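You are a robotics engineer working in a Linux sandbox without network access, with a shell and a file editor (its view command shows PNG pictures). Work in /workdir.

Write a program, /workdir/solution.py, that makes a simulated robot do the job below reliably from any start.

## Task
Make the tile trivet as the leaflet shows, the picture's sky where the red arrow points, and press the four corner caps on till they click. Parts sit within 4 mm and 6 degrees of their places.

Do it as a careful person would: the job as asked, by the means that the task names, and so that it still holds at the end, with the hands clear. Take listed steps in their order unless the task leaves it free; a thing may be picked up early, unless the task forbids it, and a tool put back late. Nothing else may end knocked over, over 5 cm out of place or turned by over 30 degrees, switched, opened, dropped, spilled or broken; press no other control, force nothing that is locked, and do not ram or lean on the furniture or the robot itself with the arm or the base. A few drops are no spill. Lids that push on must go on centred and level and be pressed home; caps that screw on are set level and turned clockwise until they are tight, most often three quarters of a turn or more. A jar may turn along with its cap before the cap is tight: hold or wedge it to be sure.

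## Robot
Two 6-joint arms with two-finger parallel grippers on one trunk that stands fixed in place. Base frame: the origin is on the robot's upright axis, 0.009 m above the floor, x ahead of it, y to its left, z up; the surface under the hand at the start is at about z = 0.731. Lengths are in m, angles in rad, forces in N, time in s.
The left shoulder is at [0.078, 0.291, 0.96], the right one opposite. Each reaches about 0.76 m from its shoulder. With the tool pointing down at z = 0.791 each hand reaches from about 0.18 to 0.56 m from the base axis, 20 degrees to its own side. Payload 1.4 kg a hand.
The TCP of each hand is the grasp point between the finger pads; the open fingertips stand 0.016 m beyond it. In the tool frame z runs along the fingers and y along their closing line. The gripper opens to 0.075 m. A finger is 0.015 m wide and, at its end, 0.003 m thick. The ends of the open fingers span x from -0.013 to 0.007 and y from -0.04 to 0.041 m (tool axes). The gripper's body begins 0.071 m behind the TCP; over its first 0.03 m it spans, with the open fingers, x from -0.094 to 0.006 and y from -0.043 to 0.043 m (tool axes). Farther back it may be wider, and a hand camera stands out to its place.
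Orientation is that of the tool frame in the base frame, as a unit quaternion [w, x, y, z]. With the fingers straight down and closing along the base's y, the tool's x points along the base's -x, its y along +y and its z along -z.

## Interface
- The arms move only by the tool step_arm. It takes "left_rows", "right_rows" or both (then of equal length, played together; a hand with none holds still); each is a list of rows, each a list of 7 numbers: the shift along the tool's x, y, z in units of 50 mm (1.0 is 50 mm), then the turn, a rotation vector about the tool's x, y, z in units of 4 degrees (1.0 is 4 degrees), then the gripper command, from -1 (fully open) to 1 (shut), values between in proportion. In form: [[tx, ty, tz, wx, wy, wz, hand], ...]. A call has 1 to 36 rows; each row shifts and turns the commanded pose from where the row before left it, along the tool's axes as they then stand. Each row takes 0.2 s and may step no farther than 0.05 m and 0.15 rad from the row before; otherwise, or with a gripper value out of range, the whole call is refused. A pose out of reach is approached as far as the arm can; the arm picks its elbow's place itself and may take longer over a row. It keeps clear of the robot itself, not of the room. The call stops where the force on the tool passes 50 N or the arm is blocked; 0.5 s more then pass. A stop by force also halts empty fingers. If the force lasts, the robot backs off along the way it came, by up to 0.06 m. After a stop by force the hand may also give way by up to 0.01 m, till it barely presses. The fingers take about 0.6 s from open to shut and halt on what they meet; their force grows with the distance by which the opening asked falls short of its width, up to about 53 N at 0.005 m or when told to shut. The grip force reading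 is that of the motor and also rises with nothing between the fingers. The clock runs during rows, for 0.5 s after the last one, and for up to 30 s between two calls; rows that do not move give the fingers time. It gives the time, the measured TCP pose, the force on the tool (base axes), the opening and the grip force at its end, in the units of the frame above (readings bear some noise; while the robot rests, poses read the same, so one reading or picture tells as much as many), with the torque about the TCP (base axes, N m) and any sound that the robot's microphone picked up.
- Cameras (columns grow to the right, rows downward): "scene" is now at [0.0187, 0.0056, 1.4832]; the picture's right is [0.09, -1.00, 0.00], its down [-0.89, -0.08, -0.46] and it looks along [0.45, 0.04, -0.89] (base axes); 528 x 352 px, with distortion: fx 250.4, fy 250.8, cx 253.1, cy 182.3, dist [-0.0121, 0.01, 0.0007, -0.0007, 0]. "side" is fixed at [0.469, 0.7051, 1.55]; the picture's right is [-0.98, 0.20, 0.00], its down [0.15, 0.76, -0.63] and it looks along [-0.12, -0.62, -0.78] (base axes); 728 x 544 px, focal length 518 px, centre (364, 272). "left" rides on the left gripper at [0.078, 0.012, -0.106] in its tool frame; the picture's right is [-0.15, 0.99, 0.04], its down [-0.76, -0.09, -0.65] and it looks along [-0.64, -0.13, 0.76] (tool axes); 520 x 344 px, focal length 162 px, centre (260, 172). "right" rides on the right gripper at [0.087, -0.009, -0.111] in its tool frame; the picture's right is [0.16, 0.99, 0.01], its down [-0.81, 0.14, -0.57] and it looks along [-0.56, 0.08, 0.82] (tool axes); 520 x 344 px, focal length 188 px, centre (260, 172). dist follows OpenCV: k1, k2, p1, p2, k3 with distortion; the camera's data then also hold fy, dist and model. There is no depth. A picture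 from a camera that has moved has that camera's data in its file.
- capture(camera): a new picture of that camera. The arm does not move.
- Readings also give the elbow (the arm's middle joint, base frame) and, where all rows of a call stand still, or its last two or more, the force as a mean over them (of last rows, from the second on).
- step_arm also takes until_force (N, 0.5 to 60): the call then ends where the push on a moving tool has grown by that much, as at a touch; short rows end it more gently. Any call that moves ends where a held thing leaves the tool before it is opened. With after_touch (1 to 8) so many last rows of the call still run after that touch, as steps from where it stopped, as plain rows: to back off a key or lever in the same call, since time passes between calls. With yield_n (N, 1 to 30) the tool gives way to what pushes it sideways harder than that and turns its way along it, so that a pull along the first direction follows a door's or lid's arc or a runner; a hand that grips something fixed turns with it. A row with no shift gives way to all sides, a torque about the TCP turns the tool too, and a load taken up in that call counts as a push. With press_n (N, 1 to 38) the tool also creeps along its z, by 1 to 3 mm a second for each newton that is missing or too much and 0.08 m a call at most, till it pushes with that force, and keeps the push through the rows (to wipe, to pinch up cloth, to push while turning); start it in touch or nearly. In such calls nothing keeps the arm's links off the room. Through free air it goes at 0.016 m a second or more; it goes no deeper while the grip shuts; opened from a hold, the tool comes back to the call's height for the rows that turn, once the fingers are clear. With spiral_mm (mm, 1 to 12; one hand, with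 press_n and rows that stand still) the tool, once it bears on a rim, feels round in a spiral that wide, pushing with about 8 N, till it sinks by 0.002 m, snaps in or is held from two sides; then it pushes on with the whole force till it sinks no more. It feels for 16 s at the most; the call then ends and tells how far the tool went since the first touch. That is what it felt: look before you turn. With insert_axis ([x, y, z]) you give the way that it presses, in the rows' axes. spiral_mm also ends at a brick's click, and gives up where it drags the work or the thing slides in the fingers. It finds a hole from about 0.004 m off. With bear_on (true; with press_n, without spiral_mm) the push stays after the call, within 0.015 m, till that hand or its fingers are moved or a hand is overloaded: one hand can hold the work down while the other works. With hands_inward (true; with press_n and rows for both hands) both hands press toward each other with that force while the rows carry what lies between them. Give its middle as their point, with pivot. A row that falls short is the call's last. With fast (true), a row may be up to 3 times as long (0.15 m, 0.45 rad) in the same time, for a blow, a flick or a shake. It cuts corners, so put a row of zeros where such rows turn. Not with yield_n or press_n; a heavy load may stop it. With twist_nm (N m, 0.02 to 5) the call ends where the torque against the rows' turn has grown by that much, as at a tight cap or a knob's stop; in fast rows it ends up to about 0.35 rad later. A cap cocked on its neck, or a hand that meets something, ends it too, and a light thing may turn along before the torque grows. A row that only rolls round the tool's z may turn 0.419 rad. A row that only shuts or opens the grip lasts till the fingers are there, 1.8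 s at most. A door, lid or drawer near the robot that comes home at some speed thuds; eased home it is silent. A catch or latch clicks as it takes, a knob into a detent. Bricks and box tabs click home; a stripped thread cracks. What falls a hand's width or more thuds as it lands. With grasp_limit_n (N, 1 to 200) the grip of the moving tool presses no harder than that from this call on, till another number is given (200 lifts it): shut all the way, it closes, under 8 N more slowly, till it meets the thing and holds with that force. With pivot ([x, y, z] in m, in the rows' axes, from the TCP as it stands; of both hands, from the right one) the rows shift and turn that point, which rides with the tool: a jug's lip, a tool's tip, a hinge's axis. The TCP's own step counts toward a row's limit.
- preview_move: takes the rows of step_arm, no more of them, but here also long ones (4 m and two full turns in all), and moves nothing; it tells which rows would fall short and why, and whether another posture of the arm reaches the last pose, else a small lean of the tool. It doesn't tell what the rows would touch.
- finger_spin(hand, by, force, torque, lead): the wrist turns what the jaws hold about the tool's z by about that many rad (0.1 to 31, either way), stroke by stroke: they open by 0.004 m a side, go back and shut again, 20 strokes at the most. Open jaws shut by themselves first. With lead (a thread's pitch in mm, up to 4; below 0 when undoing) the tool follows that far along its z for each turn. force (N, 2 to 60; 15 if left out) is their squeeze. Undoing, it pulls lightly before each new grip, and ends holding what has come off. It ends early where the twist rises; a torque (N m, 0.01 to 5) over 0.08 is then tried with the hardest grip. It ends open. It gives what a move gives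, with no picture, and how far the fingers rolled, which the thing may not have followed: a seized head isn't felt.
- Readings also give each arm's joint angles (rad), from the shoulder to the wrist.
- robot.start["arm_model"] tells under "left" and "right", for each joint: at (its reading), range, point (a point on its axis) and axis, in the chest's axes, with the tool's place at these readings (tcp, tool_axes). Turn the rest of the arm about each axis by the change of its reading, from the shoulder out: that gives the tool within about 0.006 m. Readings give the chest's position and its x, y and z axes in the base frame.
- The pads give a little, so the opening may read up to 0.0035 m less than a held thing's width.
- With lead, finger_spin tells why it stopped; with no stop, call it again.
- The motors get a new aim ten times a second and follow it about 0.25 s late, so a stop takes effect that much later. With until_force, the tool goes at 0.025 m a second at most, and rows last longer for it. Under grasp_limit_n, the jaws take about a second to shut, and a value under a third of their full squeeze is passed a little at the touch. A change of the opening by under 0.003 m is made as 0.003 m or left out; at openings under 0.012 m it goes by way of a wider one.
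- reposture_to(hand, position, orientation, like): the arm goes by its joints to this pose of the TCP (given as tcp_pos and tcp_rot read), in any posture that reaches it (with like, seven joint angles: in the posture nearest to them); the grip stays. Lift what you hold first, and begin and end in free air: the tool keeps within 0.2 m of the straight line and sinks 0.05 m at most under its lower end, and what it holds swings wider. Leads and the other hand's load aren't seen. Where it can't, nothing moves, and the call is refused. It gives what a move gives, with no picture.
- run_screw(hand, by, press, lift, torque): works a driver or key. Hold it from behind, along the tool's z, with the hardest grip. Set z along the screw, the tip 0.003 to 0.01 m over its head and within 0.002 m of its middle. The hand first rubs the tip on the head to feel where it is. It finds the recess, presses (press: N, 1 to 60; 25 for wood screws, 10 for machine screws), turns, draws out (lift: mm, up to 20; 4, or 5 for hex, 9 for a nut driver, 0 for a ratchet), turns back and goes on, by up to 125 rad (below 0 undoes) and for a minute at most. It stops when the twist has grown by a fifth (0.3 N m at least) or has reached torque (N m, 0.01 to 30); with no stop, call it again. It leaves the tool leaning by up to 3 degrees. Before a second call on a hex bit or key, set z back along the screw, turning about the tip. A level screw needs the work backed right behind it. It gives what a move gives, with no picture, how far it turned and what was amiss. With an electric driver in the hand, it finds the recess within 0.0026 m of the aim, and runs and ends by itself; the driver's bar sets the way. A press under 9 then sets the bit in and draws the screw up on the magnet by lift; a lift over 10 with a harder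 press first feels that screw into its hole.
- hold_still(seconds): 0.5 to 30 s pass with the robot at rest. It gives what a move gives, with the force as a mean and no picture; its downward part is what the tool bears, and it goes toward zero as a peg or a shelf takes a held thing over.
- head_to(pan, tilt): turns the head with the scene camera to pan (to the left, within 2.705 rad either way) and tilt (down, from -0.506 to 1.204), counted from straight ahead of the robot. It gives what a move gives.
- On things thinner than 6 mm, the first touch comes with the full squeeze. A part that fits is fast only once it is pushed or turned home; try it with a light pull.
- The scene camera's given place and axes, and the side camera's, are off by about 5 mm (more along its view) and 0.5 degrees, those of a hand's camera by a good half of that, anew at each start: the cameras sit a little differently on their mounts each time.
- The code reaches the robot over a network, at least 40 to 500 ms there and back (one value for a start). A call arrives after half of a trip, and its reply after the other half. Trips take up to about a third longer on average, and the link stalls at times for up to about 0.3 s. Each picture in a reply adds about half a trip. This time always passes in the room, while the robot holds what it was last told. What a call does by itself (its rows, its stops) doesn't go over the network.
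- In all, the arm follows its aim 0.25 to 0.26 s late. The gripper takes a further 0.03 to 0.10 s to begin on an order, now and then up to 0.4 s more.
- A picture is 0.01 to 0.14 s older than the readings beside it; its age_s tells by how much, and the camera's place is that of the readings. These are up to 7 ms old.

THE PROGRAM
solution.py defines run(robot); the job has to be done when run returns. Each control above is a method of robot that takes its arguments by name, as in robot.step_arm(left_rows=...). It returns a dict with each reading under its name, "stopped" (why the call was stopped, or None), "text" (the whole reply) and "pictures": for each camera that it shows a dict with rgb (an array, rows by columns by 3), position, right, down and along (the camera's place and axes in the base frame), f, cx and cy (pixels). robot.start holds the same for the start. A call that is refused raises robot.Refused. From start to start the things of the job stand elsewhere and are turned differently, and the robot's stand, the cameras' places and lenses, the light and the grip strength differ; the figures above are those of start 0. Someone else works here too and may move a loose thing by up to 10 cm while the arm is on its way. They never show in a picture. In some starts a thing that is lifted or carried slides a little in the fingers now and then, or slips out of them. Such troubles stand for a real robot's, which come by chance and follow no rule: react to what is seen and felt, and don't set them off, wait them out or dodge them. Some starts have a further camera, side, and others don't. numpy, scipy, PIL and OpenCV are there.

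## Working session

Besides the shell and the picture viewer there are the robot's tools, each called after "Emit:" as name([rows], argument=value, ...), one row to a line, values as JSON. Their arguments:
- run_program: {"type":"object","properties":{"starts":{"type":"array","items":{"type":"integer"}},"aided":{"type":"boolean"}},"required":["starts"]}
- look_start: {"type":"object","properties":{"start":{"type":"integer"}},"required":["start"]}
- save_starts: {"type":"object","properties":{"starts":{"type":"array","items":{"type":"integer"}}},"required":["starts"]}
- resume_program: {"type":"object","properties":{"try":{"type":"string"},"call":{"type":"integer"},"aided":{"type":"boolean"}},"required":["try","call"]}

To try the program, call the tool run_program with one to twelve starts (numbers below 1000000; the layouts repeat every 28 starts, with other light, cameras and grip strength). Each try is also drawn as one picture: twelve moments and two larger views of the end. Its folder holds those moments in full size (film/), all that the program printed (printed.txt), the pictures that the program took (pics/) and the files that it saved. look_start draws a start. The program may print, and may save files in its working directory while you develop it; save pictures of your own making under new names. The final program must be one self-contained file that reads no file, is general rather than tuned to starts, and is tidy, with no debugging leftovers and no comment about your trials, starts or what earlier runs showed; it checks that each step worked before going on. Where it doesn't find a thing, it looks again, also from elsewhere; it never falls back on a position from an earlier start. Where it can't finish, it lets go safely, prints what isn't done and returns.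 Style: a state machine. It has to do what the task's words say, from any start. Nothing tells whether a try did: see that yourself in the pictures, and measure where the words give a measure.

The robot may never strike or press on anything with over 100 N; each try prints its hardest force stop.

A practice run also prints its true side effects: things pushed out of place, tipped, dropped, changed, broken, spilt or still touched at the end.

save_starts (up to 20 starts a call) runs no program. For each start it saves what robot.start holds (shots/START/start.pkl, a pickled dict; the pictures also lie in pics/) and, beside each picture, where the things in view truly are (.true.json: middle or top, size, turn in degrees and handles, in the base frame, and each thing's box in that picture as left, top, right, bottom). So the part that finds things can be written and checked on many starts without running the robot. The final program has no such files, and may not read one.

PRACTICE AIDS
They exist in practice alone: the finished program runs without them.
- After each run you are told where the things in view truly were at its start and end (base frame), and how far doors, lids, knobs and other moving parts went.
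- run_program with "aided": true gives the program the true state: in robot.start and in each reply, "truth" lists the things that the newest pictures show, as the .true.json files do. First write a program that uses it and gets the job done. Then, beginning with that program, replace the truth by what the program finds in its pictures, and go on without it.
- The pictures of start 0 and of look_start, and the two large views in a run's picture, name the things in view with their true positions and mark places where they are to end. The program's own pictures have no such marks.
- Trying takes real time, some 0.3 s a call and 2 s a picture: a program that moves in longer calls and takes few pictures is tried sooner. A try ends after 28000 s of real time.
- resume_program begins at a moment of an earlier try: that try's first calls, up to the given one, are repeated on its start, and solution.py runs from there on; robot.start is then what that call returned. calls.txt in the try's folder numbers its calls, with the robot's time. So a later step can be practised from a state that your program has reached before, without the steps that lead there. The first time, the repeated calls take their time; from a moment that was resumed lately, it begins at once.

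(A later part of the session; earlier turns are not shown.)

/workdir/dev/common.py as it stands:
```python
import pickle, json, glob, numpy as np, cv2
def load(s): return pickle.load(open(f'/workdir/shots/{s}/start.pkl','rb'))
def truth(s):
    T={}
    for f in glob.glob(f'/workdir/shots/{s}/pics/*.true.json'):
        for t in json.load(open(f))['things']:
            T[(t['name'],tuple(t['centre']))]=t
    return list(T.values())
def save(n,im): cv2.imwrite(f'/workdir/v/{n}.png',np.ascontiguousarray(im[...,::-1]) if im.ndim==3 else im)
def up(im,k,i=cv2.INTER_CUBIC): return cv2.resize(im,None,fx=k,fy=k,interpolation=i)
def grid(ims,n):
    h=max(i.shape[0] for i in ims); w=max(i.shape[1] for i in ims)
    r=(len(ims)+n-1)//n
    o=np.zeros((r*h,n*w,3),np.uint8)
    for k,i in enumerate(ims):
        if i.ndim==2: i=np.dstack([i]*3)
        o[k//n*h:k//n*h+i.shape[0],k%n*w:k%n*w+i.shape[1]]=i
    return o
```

```bash
cd /workdir && ./lg 015 0 99999 | head -230
```

```text
143 STATE plan long rail t=0 real=0
143 STATE fetch long rail t=0 real=0
143 STATE carry 0.3 right long rail [442 -606] -> [496.3 -113.9] tilt 0.0
143 pick
143 travel right [472 -569 806] [-0.7 1 1 1.1 0 -1.5]
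145 search rail [0 -7.5 0] 0.85
145 fit rail [0.1 -0.2 0.9 0 0 0] 0.99
146 go [6.7 -4 -25.2] left [0.9 -0.6 0.4] [-0.2 0.2 -0.1]
147 search rail [1.5 -1.5 0] 0.79
147 fit rail [0.5 0.1 0.4 0 0 0.1] 0.97
148 go [1.2 -0.8 -19] left [-2.6 0.8 -1.4] [0.3 -0.2 0]
149 go [-2.6 0.8 -1.4] left [-1.4 0.5 -0.8] [0.1 0 0]
150 go [-1.4 0.5 -0.8] left [-0.9 -0.1 -0.6] [0 0 0]
151 grip 0.0 20.3 [-0.4 0.5 -0.9]
152 go [0 0 20] left [2.2 -1.8 6.5] [-0.9 0 0]
153 fit rail [-0.2 -0.1 0 0 -0.1 -0.1] 0.92
153 STATE build long rail t=213 real=8
153 travel right [485.8 -161.4 811.3] [0.4 0.9 1.2 1.1 0 1]
154 fit_rail
154 align
155 fit rail [0.4 0.1 0.2 0 -0.8 -0.1] 0.79
155 fit board [0.6 -0.2 1 0.4 0 -0.1] 0.9
156 go [0.9 1.7 -16.1] left [-1.9 -1.5 -0.2] [-0.4 0.2 0.3]
157 fit rail [1.1 0.2 0.2 0 -0.8 -0.1] 0.96
157 fit board [0 0.6 1.4 0.5 0 0] 0.89
158 go [-1.4 -0.8 -0.7] left [-0.4 0.1 1.1] [0.1 0.2 -0.2]
159 fit rail [0.1 0.3 0.2 0 -0.7 0.1] 0.96
159 fit board [0.3 0.2 1.8 0.5 0 -0.1] 0.92
160 go [-0.7 -0.2 0.8] left [0.6 0.5 0.1] [0.3 -0.1 0]
161 fit rail [0.2 -0.3 0 0 0 0] 0.92
161 fit board [-0.2 0.1 1.4 0.5 0.1 0] 0.9
162 go [1.1 0.7 -0.4] left [1 1 -0.1] [-0.1 -0.1 -0.1]
163 fit rail [0 0 0 0 -0.2 0] 0.97
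163 fit board [0.2 0.3 1.9 0.6 0.1 -0.1] 0.9
164 go [1.1 0.7 0.3] left [0 0 -0.5] [0.1 0 0.1]
165 fit rail [-0.2 0.4 -0.1 0 0.1 -0.1] 0.96
165 fit board [-0.1 -0.6 1.5 0.5 0.1 0.1] 0.91
166 nudge [0 0 -15] -> [0.5 0.4 -14.7] [-0.1 -0.1 0] [0.4 1.3 -0.9]
166 offset [-0.4 1.3 6.4 -0.4 0.9 5.7]
166 offset [-0.4 1.3 6.4 -0.4 0.9 5.7]
166 offset [-0.4 1.3 6.4 -0.4 0.9 5.7]
166 offset [-0.4 1.3 6.4 -0.4 0.9 5.7]
166 offset [-0.4 1.3 6.4 -0.4 0.9 5.7]
166 offset [-0.4 1.3 6.4 -0.4 0.9 5.7]
166 touch_down
167 nudge [0 0 -8.1] -> [0.5 0.5 -4.6] [-0.2 -0.5 0.3] [1.8 -0.9 3.1]
168 nudge [0 0 -2] -> [0.1 -0.2 -1] [0.2 0 0] [-1.6 0.4 1.2]
169 nudge [0 0 -2] -> [0.1 0 -0.1] [0 0 0] [-1.2 -0.4 1]
169 let_go
170 grip 26.3 26.2 [0.7 0.4 0.1]
171 go [0 0 30] left [0.4 0.1 8] [-0.1 0.1 0]
172 go [0.4 0.1 8] left [0 0.8 -1.6] [-0.4 -0.3 0]
173 fit board [0.4 0 1 0.5 -0.1 0] 0.89
173 fit rail [-0.4 0.7 -0.6 0 0.1 0] 0.87
173 PRINT long rail [-0.4 0.7 -0.6 0 0.1 0] 0.87
173 STATE survey tile 1 of row 1 t=235 real=31
173 travel right [200 -560 976] [-1.1 0.2 1.6 1.4 0 0]
175 fit board [-1.1 -0.3 0 0 0 0.2] 0.82
175 STATE plan tile 1 of row 1 t=241 real=35
175 STATE fetch tile 1 of row 1 t=241 real=35
175 STATE carry 0.51 left tile 1 of row 1 [517 79] -> [477.4 -31.1] tilt 0.0
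175 pick
175 travel left [518 82.9 806] [-0.6 1.2 0.6 1.3 0 -1.4]
177 search tile [1.5 1.5 6] 0.86
177 fit tile [0.8 -0.5 2.5 0 0 0.7] 0.98
178 go [-0.5 5.1 -27.9] left [-0.9 -2.6 -1.6] [-0.1 -0.1 -0.4]
179 search tile [1.5 0 0] 0.9
179 fit tile [-0.2 0.2 0.1 0 0 1.3] 0.92
180 go [0.1 -1.5 -17] left [-1.8 -0.6 0.1] [0.1 0 0.1]
181 go [-1.8 -0.6 0.1] left [0.4 -1.7 2.4] [0 0 0.3]
182 go [0.4 -1.7 2.4] left [0.5 3.9 -2.8] [0.4 0 -0.3]
183 go [0.5 3.9 -2.8] left [2.9 1 3] [-0.3 0.1 -0.4]
184 go [2.9 1 3] left [-2.6 -1.2 -1.3] [0.3 0 0.2]
185 go [-2.6 -1.2 -1.3] left [0.3 -2.3 1.2] [-0.2 0 0.3]
186 grip 0.0 49.6 [-0.8 -0.5 -1.2]
187 go [0 0 20] left [0.7 -0.3 2] [-0.2 -0.2 0]
188 fit tile [-0.1 0 0 0 -0.1 0] 0.87
188 STATE build tile 1 of row 1 t=258 real=46
188 travel left [475.5 -39.6 809.4] [-0.6 1.2 0.6 1.3 0 1.9]
189 lay_tile
189 align
190 fit tile [-0.3 0 0.5 0 1.5 0] 0.91
190 fit board [-0.7 0.6 -0.1 0 0 0] 0.16
190 search board [22 10 -6] 0.64
190 fit board [-0.9 -1.2 0.9 0.5 -0.1 1.6] 0.85
191 go [-4.5 -26.1 -14.9] left [1.4 -0.9 -0.1] [0.7 -0.5 0.6]
192 fit tile [-0.2 0 0.3 0 0.9 0] 0.97
192 fit board [2.6 -1.1 0.5 0.4 -0.2 -0.4] 0.88
193 go [0.9 -3.6 -0.8] left [9.5 -5.6 14.2] [2.5 0.9 -0.3]
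194 fit tile [0.1 0 0.3 0 0.8 -0.2] 1.0
194 fit board [-0.2 -0.6 0.1 0.4 0 0] 0.9
195 go [10 -5.4 13.8] left [-1 1 -1.6] [-0.3 0.1 -0.1]
196 fit tile [0 0 -0.1 0 -0.4 0.2] 0.94
196 fit board [-0.2 1.8 1.3 0.5 0 0.1] 0.9
196 align
197 fit tile [0.1 0.2 0 0 -0.2 0.1] 0.97
197 fit board [0 -0.1 1.2 0.5 0 0] 0.89
198 go [0.4 0.7 -16.8] left [-1.3 0 0.8] [0.2 0.1 0.1]
199 fit tile [0.3 0 0.3 0 1 -0.2] 1.0
199 fit board [-0.1 0.4 0.6 0.5 0 -0.1] 0.91
200 go [-1.9 -0.2 0] left [0.8 -0.9 -0.9] [0 0 0]
201 fit tile [0.1 0 0.1 0 0.2 -0.1] 1.0
201 fit board [0.1 -2.3 0.6 0.5 -0.1 0] 0.91
202 go [-0.8 -1.4 -0.9] left [-1.9 -0.6 -2.1] [-0.3 0 0]
203 fit tile [0.2 0 0 0 -0.1 0] 0.97
203 fit board [1.1 -0.2 0.8 0.6 -0.1 -0.1] 0.89
204 go [-1.9 -0.6 -1.9] left [-1.3 -0.9 -0.6] [-0.4 -0.1 0.3]
205 fit tile [0.2 0 0 0 0.1 -0.1] 1.0
205 fit board [-0.9 0.5 1.3 0.6 -0.1 0.1] 0.91
206 nudge [2.7 8.6 0] -> [0.5 4.9 -0.2] [0.1 0.3 0.4] [1.3 -3 0.5]
206 touch_down
207 nudge [0 0 -3] -> [-0.1 -0.3 0.3] [0.3 0.2 0.2] [3.9 -3.4 0.5]
208 nudge [0 0 -2] -> [-0.5 0.1 -1.5] [-0.4 0 -0.3] [-4.2 1.9 0.9]
209 nudge [0 0 -2] -> [0.2 -0.3 0.3] [0.1 0.1 0] [1.2 -0.8 5.6]
209 offset [-0.3 -13.5 1.1 -0.3 -13.6 1.7]
209 let_go
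210 grip 55.6 55.6 [-0.7 1 -1.1]
211 go [0 0 20] left [-1.2 0.2 4.5] [-0.2 0.2 0.3]
212 go [-1.2 0.2 4.5] left [-0.2 -0.3 0.6] [-0.2 0.1 0.2]
212 push_tile
212 fingers_to
212 travel left [436.6 -46.1 797.3] [-0.7 1.1 1 1.1 0 1.9]
214 fit board [-0.5 -0.4 0.3 0.4 0.1 0.1] 0.85
215 go [-0.7 0.7 -6.4] left [1 -0.5 0.6] [-0.1 0.2 -0.2]
216 go [1 -0.5 -13.4] left [-0.5 1.7 -2.9] [-0.3 -0.2 0]
217 go [-0.5 1.7 -2.9] left [-0.4 0.8 -0.5] [-0.1 -0.1 -0.1]
218 nudge [26.3 -8.2 0] -> [22.8 -4 -1.9] [-1.1 -0.3 0] [-5.1 2.8 -0.4]
219 nudge [-10.5 3.3 0] -> [-6.7 1.3 -1.8] [0.7 0.2 -0.2] [1.3 -1.3 -0.2]
220 go [0 0 25] left [1.1 0.7 1.1] [0.1 0.1 -0.3]
221 fit board [0.1 0.3 1.1 0.5 0.1 -0.1] 0.87
221 fit tile [0.5 0.5 1.5 0 0.1 0.4] 0.98
221 PRINT tile 1 of row 1 [0.5 0.5 1.5 0 0.1 0.4] 0.98
221 STATE survey tile 2 of row 1 t=292 real=81
221 travel left [200 560 976] [1 0.3 1.5 1.3 0 0]
223 fit board [-0.1 -5.7 0 0 0 0.2] 0.78
223 STATE plan tile 2 of row 1 t=297 real=86
223 STATE fetch tile 2 of row 1 t=297 real=86
223 STATE carry 4.59 left tile 2 of row 1 [422 258] -> [280 60] tilt 0.0
223 pick
223 travel left [418.5 260 806] [-0.2 0.7 1.6 0.8 0 -0.4]
225 search tile [-1.5 0 0] 0.94
225 fit tile [0 -0.6 1.8 0.1 0 -0.8] 0.95
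226 go [-2.4 2.3 -29.7] left [-1.1 0.8 -1.1] [0.1 0.1 -0.2]
227 search tile [0 0 0] 0.94
227 fit tile [-0.2 -0.6 1.1 0.1 0 -0.1] 0.91
228 go [-1.6 1.2 -15.6] left [0.3 -0.4 0.2] [0.1 0.1 -0.1]
229 grip 0.0 49.6 [-0.2 0.4 -0.1]
230 go [0 0 20] left [1.6 -0.2 2.8] [-0.2 -0.2 0.1]
231 fit tile [0.1 -0.4 0.1 0.3 0 0.1] 0.97
231 STATE move_over tile 2 of row 1 t=309 real=95
231 put_down
231 travel left [282.3 63.8 805.6] [-1 0.5 2 0.7 0 -1.2]
233 fit tile [-0.3 -0.5 -0.3 -0.8 0 0.1] 1.0
234 go [0.4 0.5 -39.8] left [-1.2 0.3 -0.9] [0 0.1 0.1]
234 touch_down
235 nudge [0 0 -5] -> [0 0.1 -3.4] [0.1 0.1 0] [-0.9 -0.8 2.2]
236 nudge [0 0 -2] -> [0 0 0] [0 0 0] [0.6 0.3 1.7]
236 let_go
237 grip 55.6 55.6 [0.5 -0.7 -0.2]
238 go [0 0 30] left [0.3 -0.6 3.6] [0 0 -0.1]
238 STATE survey tile 2 of row 1 t=319 real=104
238 travel left [200 560 976] [1 0.3 1.5 1.3 0 0]
240 fit board [0 -5 0 0 0 0] 0.79
240 STATE plan tile 2 of row 1 t=326 real=108
240 STATE fetch tile 2 of row 1 t=326 real=108
240 STATE carry 0.05 right tile 2 of row 1 [281.1 59.8] -> [468.6 -108.9] tilt 0.0
240 pick
240 travel right [277.7 61.8 806] [0.9 0.8 1.5 0.9 0 -1.4]
242 search tile [1.5 0 0] 0.95
242 fit tile [0.2 -0.2 1.3 0 0 -0.1] 0.95
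243 go [-2.4 1.4 -31.1] left [-0.3 -1.1 -1.6] [-0.1 0 0.2]
244 search tile [0 0 0] 0.92
244 fit tile [-0.3 0.1 -0.1 0 0 0.3] 0.92
245 go [-1 -0.8 -17.3] left [-0.1 0.3 0.1] [-0.2 0.1 -0.1]
246 grip 0.0 49.6 [-0.6 0.4 0.1]
247 go [0 0 20] left [1.3 1.7 5.3] [-0.4 0 -0.1]
248 fit tile [0.1 -0.4 0.1 0 0.1 0] 0.86
248 STATE build tile 2 of row 1 t=337 real=115
248 travel right [466.7 -112.9 811.6] [0.5 1 1.1 1.1 0 0.8]
249 lay_tile
249 align
250 fit tile [0.4 0.1 -0.1 0 -0.3 -0.1] 1.0
250 fit board [0.7 0.1 0.4 0.2 -0.2 -0.2] 0.88
251 go [-12.7 0 -16.5] left [0 -1.1 -0.6] [0 0.2 0.3]
252 fit tile [0 0.4 0 0 0.2 0.1] 0.89
252 fit board [-0.5 0.5 1 0.4 -0.2 0.1] 0.89
252 align
253 fit tile [0 0 0 0 0 0] 0.92
253 fit board [0 0 1 0.4 -0.3 0] 0.89
254 go [0.3 -0.7 -16.4] left [0.2 0.1 -2] [-0.1 0.2 0]
255 fit tile [0.5 -0.5 -0.1 0 -0.5 -0.1] 0.83
255 fit board [0.7 -0.3 0.3 0.4 -0.4 -0.2] 0.89
256 go [0.4 -0.4 -2.6] left [-0.1 -0.7 -0.5] [-0.1 -0.1 0]
257 fit tile [-0.3 -0.4 0.2 0 0.4 0.2] 0.69
257 fit board [-0.2 0.7 0.8 0.5 -0.1 0] 0.9
258 go [-0.3 -1.7 0] left [-1.1 -1.3 -0.3] [-0.1 0.1 0.1]
259 fit tile [0 -0.2 0.1 0 -0.3 -0.2] 0.89
259 fit board [-0.7 -0.2 1.2 0.6 0 0] 0.91
260 nudge [2.7 8.6 0] -> [1 4.2 -1.7] [-0.3 0.2 -0.1] [-1.8 -1.9 -0.5]
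260 touch_down
261 nudge [0 0 -3] -> [0.5 0.3 -0.7] [0 0 0] [-0.7 -2.2 0.8]
262 nudge [0 0 -2] -> [0 0 -0.1] [0 0 0] [-1.4 -1.6 1.7]
262 offset [-0.6 -12.4 -0.2 -0.6 -12.5 0.2]
262 let_go
263 grip 55.6 55.6 [0.8 0.6 -2]
264 go [0 0 20] left [-0.3 -2.5 2.2] [-0.5 0.5 0]
264 push_tile
264 fingers_to
264 travel right [422.6 -94.7 797.3] [0.6 0.9 1.4 1 0 0.7]
266 fit board [-0.3 -0.5 0.8 0.3 -0.1 0.1] 0.85
267 go [-1.6 1.2 -7.1] left [-0.6 -0.3 -1.6] [0.2 0.2 0.1]
268 go [-0.6 -0.3 -15.6] left [1 -0.1 0] [0.1 -0.1 0.2]
269 nudge [25.2 -7.8 0] -> [22.5 -8.6 -1] [-0.3 0.3 0.6] [-2.4 -1.3 0]
270 nudge [-10.5 3.3 0] -> [-8.4 3.7 -1.4] [0.1 0.1 -0.2] [1 0.1 0.2]
271 go [0 0 25] left [-0.3 0 1.4] [-0.1 0.1 0.1]
272 fit board [0.5 -0.3 1.2 0.4 -0.2 0] 0.86
272 fit tile [0.2 0.8 0.6 0 -0.1 -0.3] 0.81
272 PRINT tile 2 of row 1 [0.2 0.8 0.6 0 -0.1 -0.3] 0.81
272 STATE survey tile 3 of row 1 t=360 real=136
272 travel right [200 -560 976] [-1.1 0.2 1.6 1.4 0 0]
274 fit board [-0.2 -5.1 0 0 0 0.2] 0.78
274 STATE plan tile 3 of row 1 t=365 real=141
274 STATE fetch tile 3 of row 1 t=365 real=141
274 STATE carry 4.7 right tile 3 of row 1 [552.8 -163.1] -> [560 -200] tilt 10.0
274 pick
274 travel right [547.7 -160.8 807] [0.2 1.1 0.8 1.1 -0.1 -0.6]
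276 search tile [0 1.5 3] 0.93
276 fit tile [0.2 1.1 1.6 0 0 -0.3] 0.97
277 go [-2.4 1.9 -27.3] left [-2.3 -0.7 -1.8] [0 -0.1 -0.6]
278 search tile [0 -1.5 0] 0.93
```

```bash
cd /workdir && cat dev/lib.py | head -40; cat dev/rv.py; cat dev/tr.py; ls runs/016_start15/film | head -20; cat runs/016_start15/printed.txt | tail -5; cat shots/15/pics/*scene*.true.json | head -c 1500
```

```text
import glob,sys,os,pickle,json,time
for _f in sorted(glob.glob('/workdir/src/*.py')): exec(compile(open(_f).read(),_f,'exec'))
from common import load,truth,save,up,grid
np.set_printoptions(precision=2,suppress=True,linewidth=200)
from lib import *
from replay import records,pic,stream,dots
class _L(pickle.Unpickler):
    def persistent_load(s,i): return None if i=='robot' else globals()[i]
def ck(run,n=None):
    fs=sorted(glob.glob(f'/workdir/runs/{run}/ck/*.pkl'),key=lambda f:int(os.path.basename(f)[:-4]))
    if n: fs=[f for f in fs if int(os.path.basename(f)[:-4])<=n][-1:] or fs
    return _L(open(fs[0],'rb')).load()
class Cam:
    def capture(s,camera): return {'pictures':{camera:s.p}}
def views(run):
    """call -> View (with .tool, .side)"""
    J=ck(run); arms={a.side:a for a in J['arms']}; out={}; cam=Cam()
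    for n,name,k,r in records(run):
        if name=='step_arm':
            for s,a in arms.items():
                if s+'_rows' in k: a.note(r)
        if name=='capture':
            c,cam.p=pic(r)
            if c in arms: a=arms[c]; a.robot=cam; v=a.look(); v.tool=a.pose; v.width=a.width
            else: v=View(cam.p,J['scene_error']@camera_pose(cam.p))
            v.side=c; v.truth=r.get('truth'); out[n]=v
    return out
def rect(v,plane,x0,x1,y0,y1,unit,k=8,tick=5):
    im=v.from_above(plane,np.arange(x0,x1,1/k)*unit,-np.arange(-y1,-y0,1/k)*unit)[0].clip(0,255).astype(np.uint8)
    for x in range(-(-x0//tick)*tick,x1,tick):
        for y in range(-(-y0//tick)*tick,y1,tick): cv2.circle(im,((x-x0)*k,(y1-y)*k),2 if x%10==0 and y%10==0 else 1,(0,255,0),-1)
        if x%10==0: cv2.putText(im,str(x),((x-x0)*k-12,12),0,.4,(255,255,0))
    return im
def over(v,items,crop=(0,0,520,344),z=2):
    im=up(v.rgb.astype(np.uint8)[crop[1]:crop[3],crop[0]:crop[2]],z)
    for i,(sh,p) in enumerate(items):
        P=carried(p,sh.edges_from(origin(inverse(p)@v.pose))[:,:3]); dots(im,v.pixels(P)[v.shows(P)],np.array(crop),z,[(0,255,0),(0,200,255),(255,0,255)][i%3])
    return im
"""tr.py RUN: when things moved (from truth), and final offsets on the board"""
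from lib import *
from replay import records
names='sun cloud balloon birds peak ridge basket house swan boat fir path'.split()
last={}; want=sys.argv[2:] or ['board']
for n,name,k,r in records(sys.argv[1]):
    tr=r.get('truth') or []
    if isinstance(tr,dict): tr=tr.get('things') or sum((v['things'] if isinstance(v,dict) else v for v in tr.values()),[])
    for t in tr:
        s=np.r_[np.array(t['centre'])*1000,t['yaw'],t.get('tilt',0)]
        if any(w in t['name'] for w in want) and (t['name'] not in last or np.abs(s-last[t['name']]).max()>.5): print(n,t['name'],s)
        last[t['name']]=s
00_203s.png
01_226s.png
02_255s.png
03_303s.png
04_337s.png
05_375s.png
06_416s.png
07_463s.png
08_515s.png
09_597s.png
10_641s.png
11_667s.png
the board is not where it was
the board is not where it was
{"time_s": 0.0, "things": [{"name": "trivet board", "centre": [0.407, -0.103, 0.762], "size": [0.256, 0.205, 0.038], "yaw": -104.0, "tilt": 0, "foot_top_z": [0.743, 0.781], "box": [209, 124, 300, 191]}, {"name": "short rail", "centre": [0.206, -0.053, 0.75], "size": [0.196, 0.021, 0.015], "yaw": 75.0, "tilt": 0, "foot_top_z": [0.743, 0.757], "box": [219, 220, 293, 231]}, {"name": "long rail", "centre": [0.317, 0.242, 0.75], "size": [0.247, 0.021, 0.015], "yaw": 86.0, "tilt": 0, "foot_top_z": [0.743, 0.757], "box": [94, 203, 186, 233]}, {"name": "short rail", "centre": [0.265, -0.014, 0.75], "size": [0.196, 0.021, 0.015], "yaw": -100.0, "tilt": 0, "foot_top_z": [0.743, 0.757], "box": [200, 201, 272, 217]}, {"name": "long rail", "centre": [0.429, -0.62, 0.75], "size": [0.247, 0.021, 0.015], "yaw": 49.0, "tilt": 0, "foot_top_z": [0.743, 0.757], "box": [398, 106, 440, 125]}, {"name": "sun tile", "centre": [0.517, 0.069, 0.748], "size": [0.051, 0.051, 0.011], "yaw": 79.0, "tilt": 0,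 "foot_top_z": [0.743, 0.753], "box": [181, 133, 199, 150]}, {"name": "cloud tile", "centre": [0.428, 0.25, 0.748], "size": [0.051, 0.051, 0.011], "yaw": -122.0, "tilt": 0, "foot_top_z": [0.743, 0.753], "box": [122, 172, 146, 194]}, {"name": "balloon tile", "centre": [0.544, -0.175, 0.748], "size": [0.051, 0.051, 0.011], "yaw": 67.0, "tilt": 0, "foot_top_z": [0.743, 0.753], "box": [254, 108, 271, 123]}, {"name": "birds tile", "centre": [0.446, 0.16, 0.748], "size": [0.051, 0.051, 0.011], "yaw": -118.0, 
```

```bash
cd /workdir && python - <<'E'
import cv2,glob,numpy as np
ims=[]
for s in [1,3,5,8,29,31,33,36]:
    f=glob.glob(f'shots/{s}/pics/*scene.png')[0]; im=cv2.imread(f)
    ims.append(cv2.resize(im[0:140,110:420],None,fx=2.2,fy=2.2,interpolation=cv2.INTER_CUBIC))
cv2.imwrite('v/a.png',np.vstack([np.hstack(ims[i:i+2]) for i in range(0,8,2)]))
E
```

```text
(no output)
```

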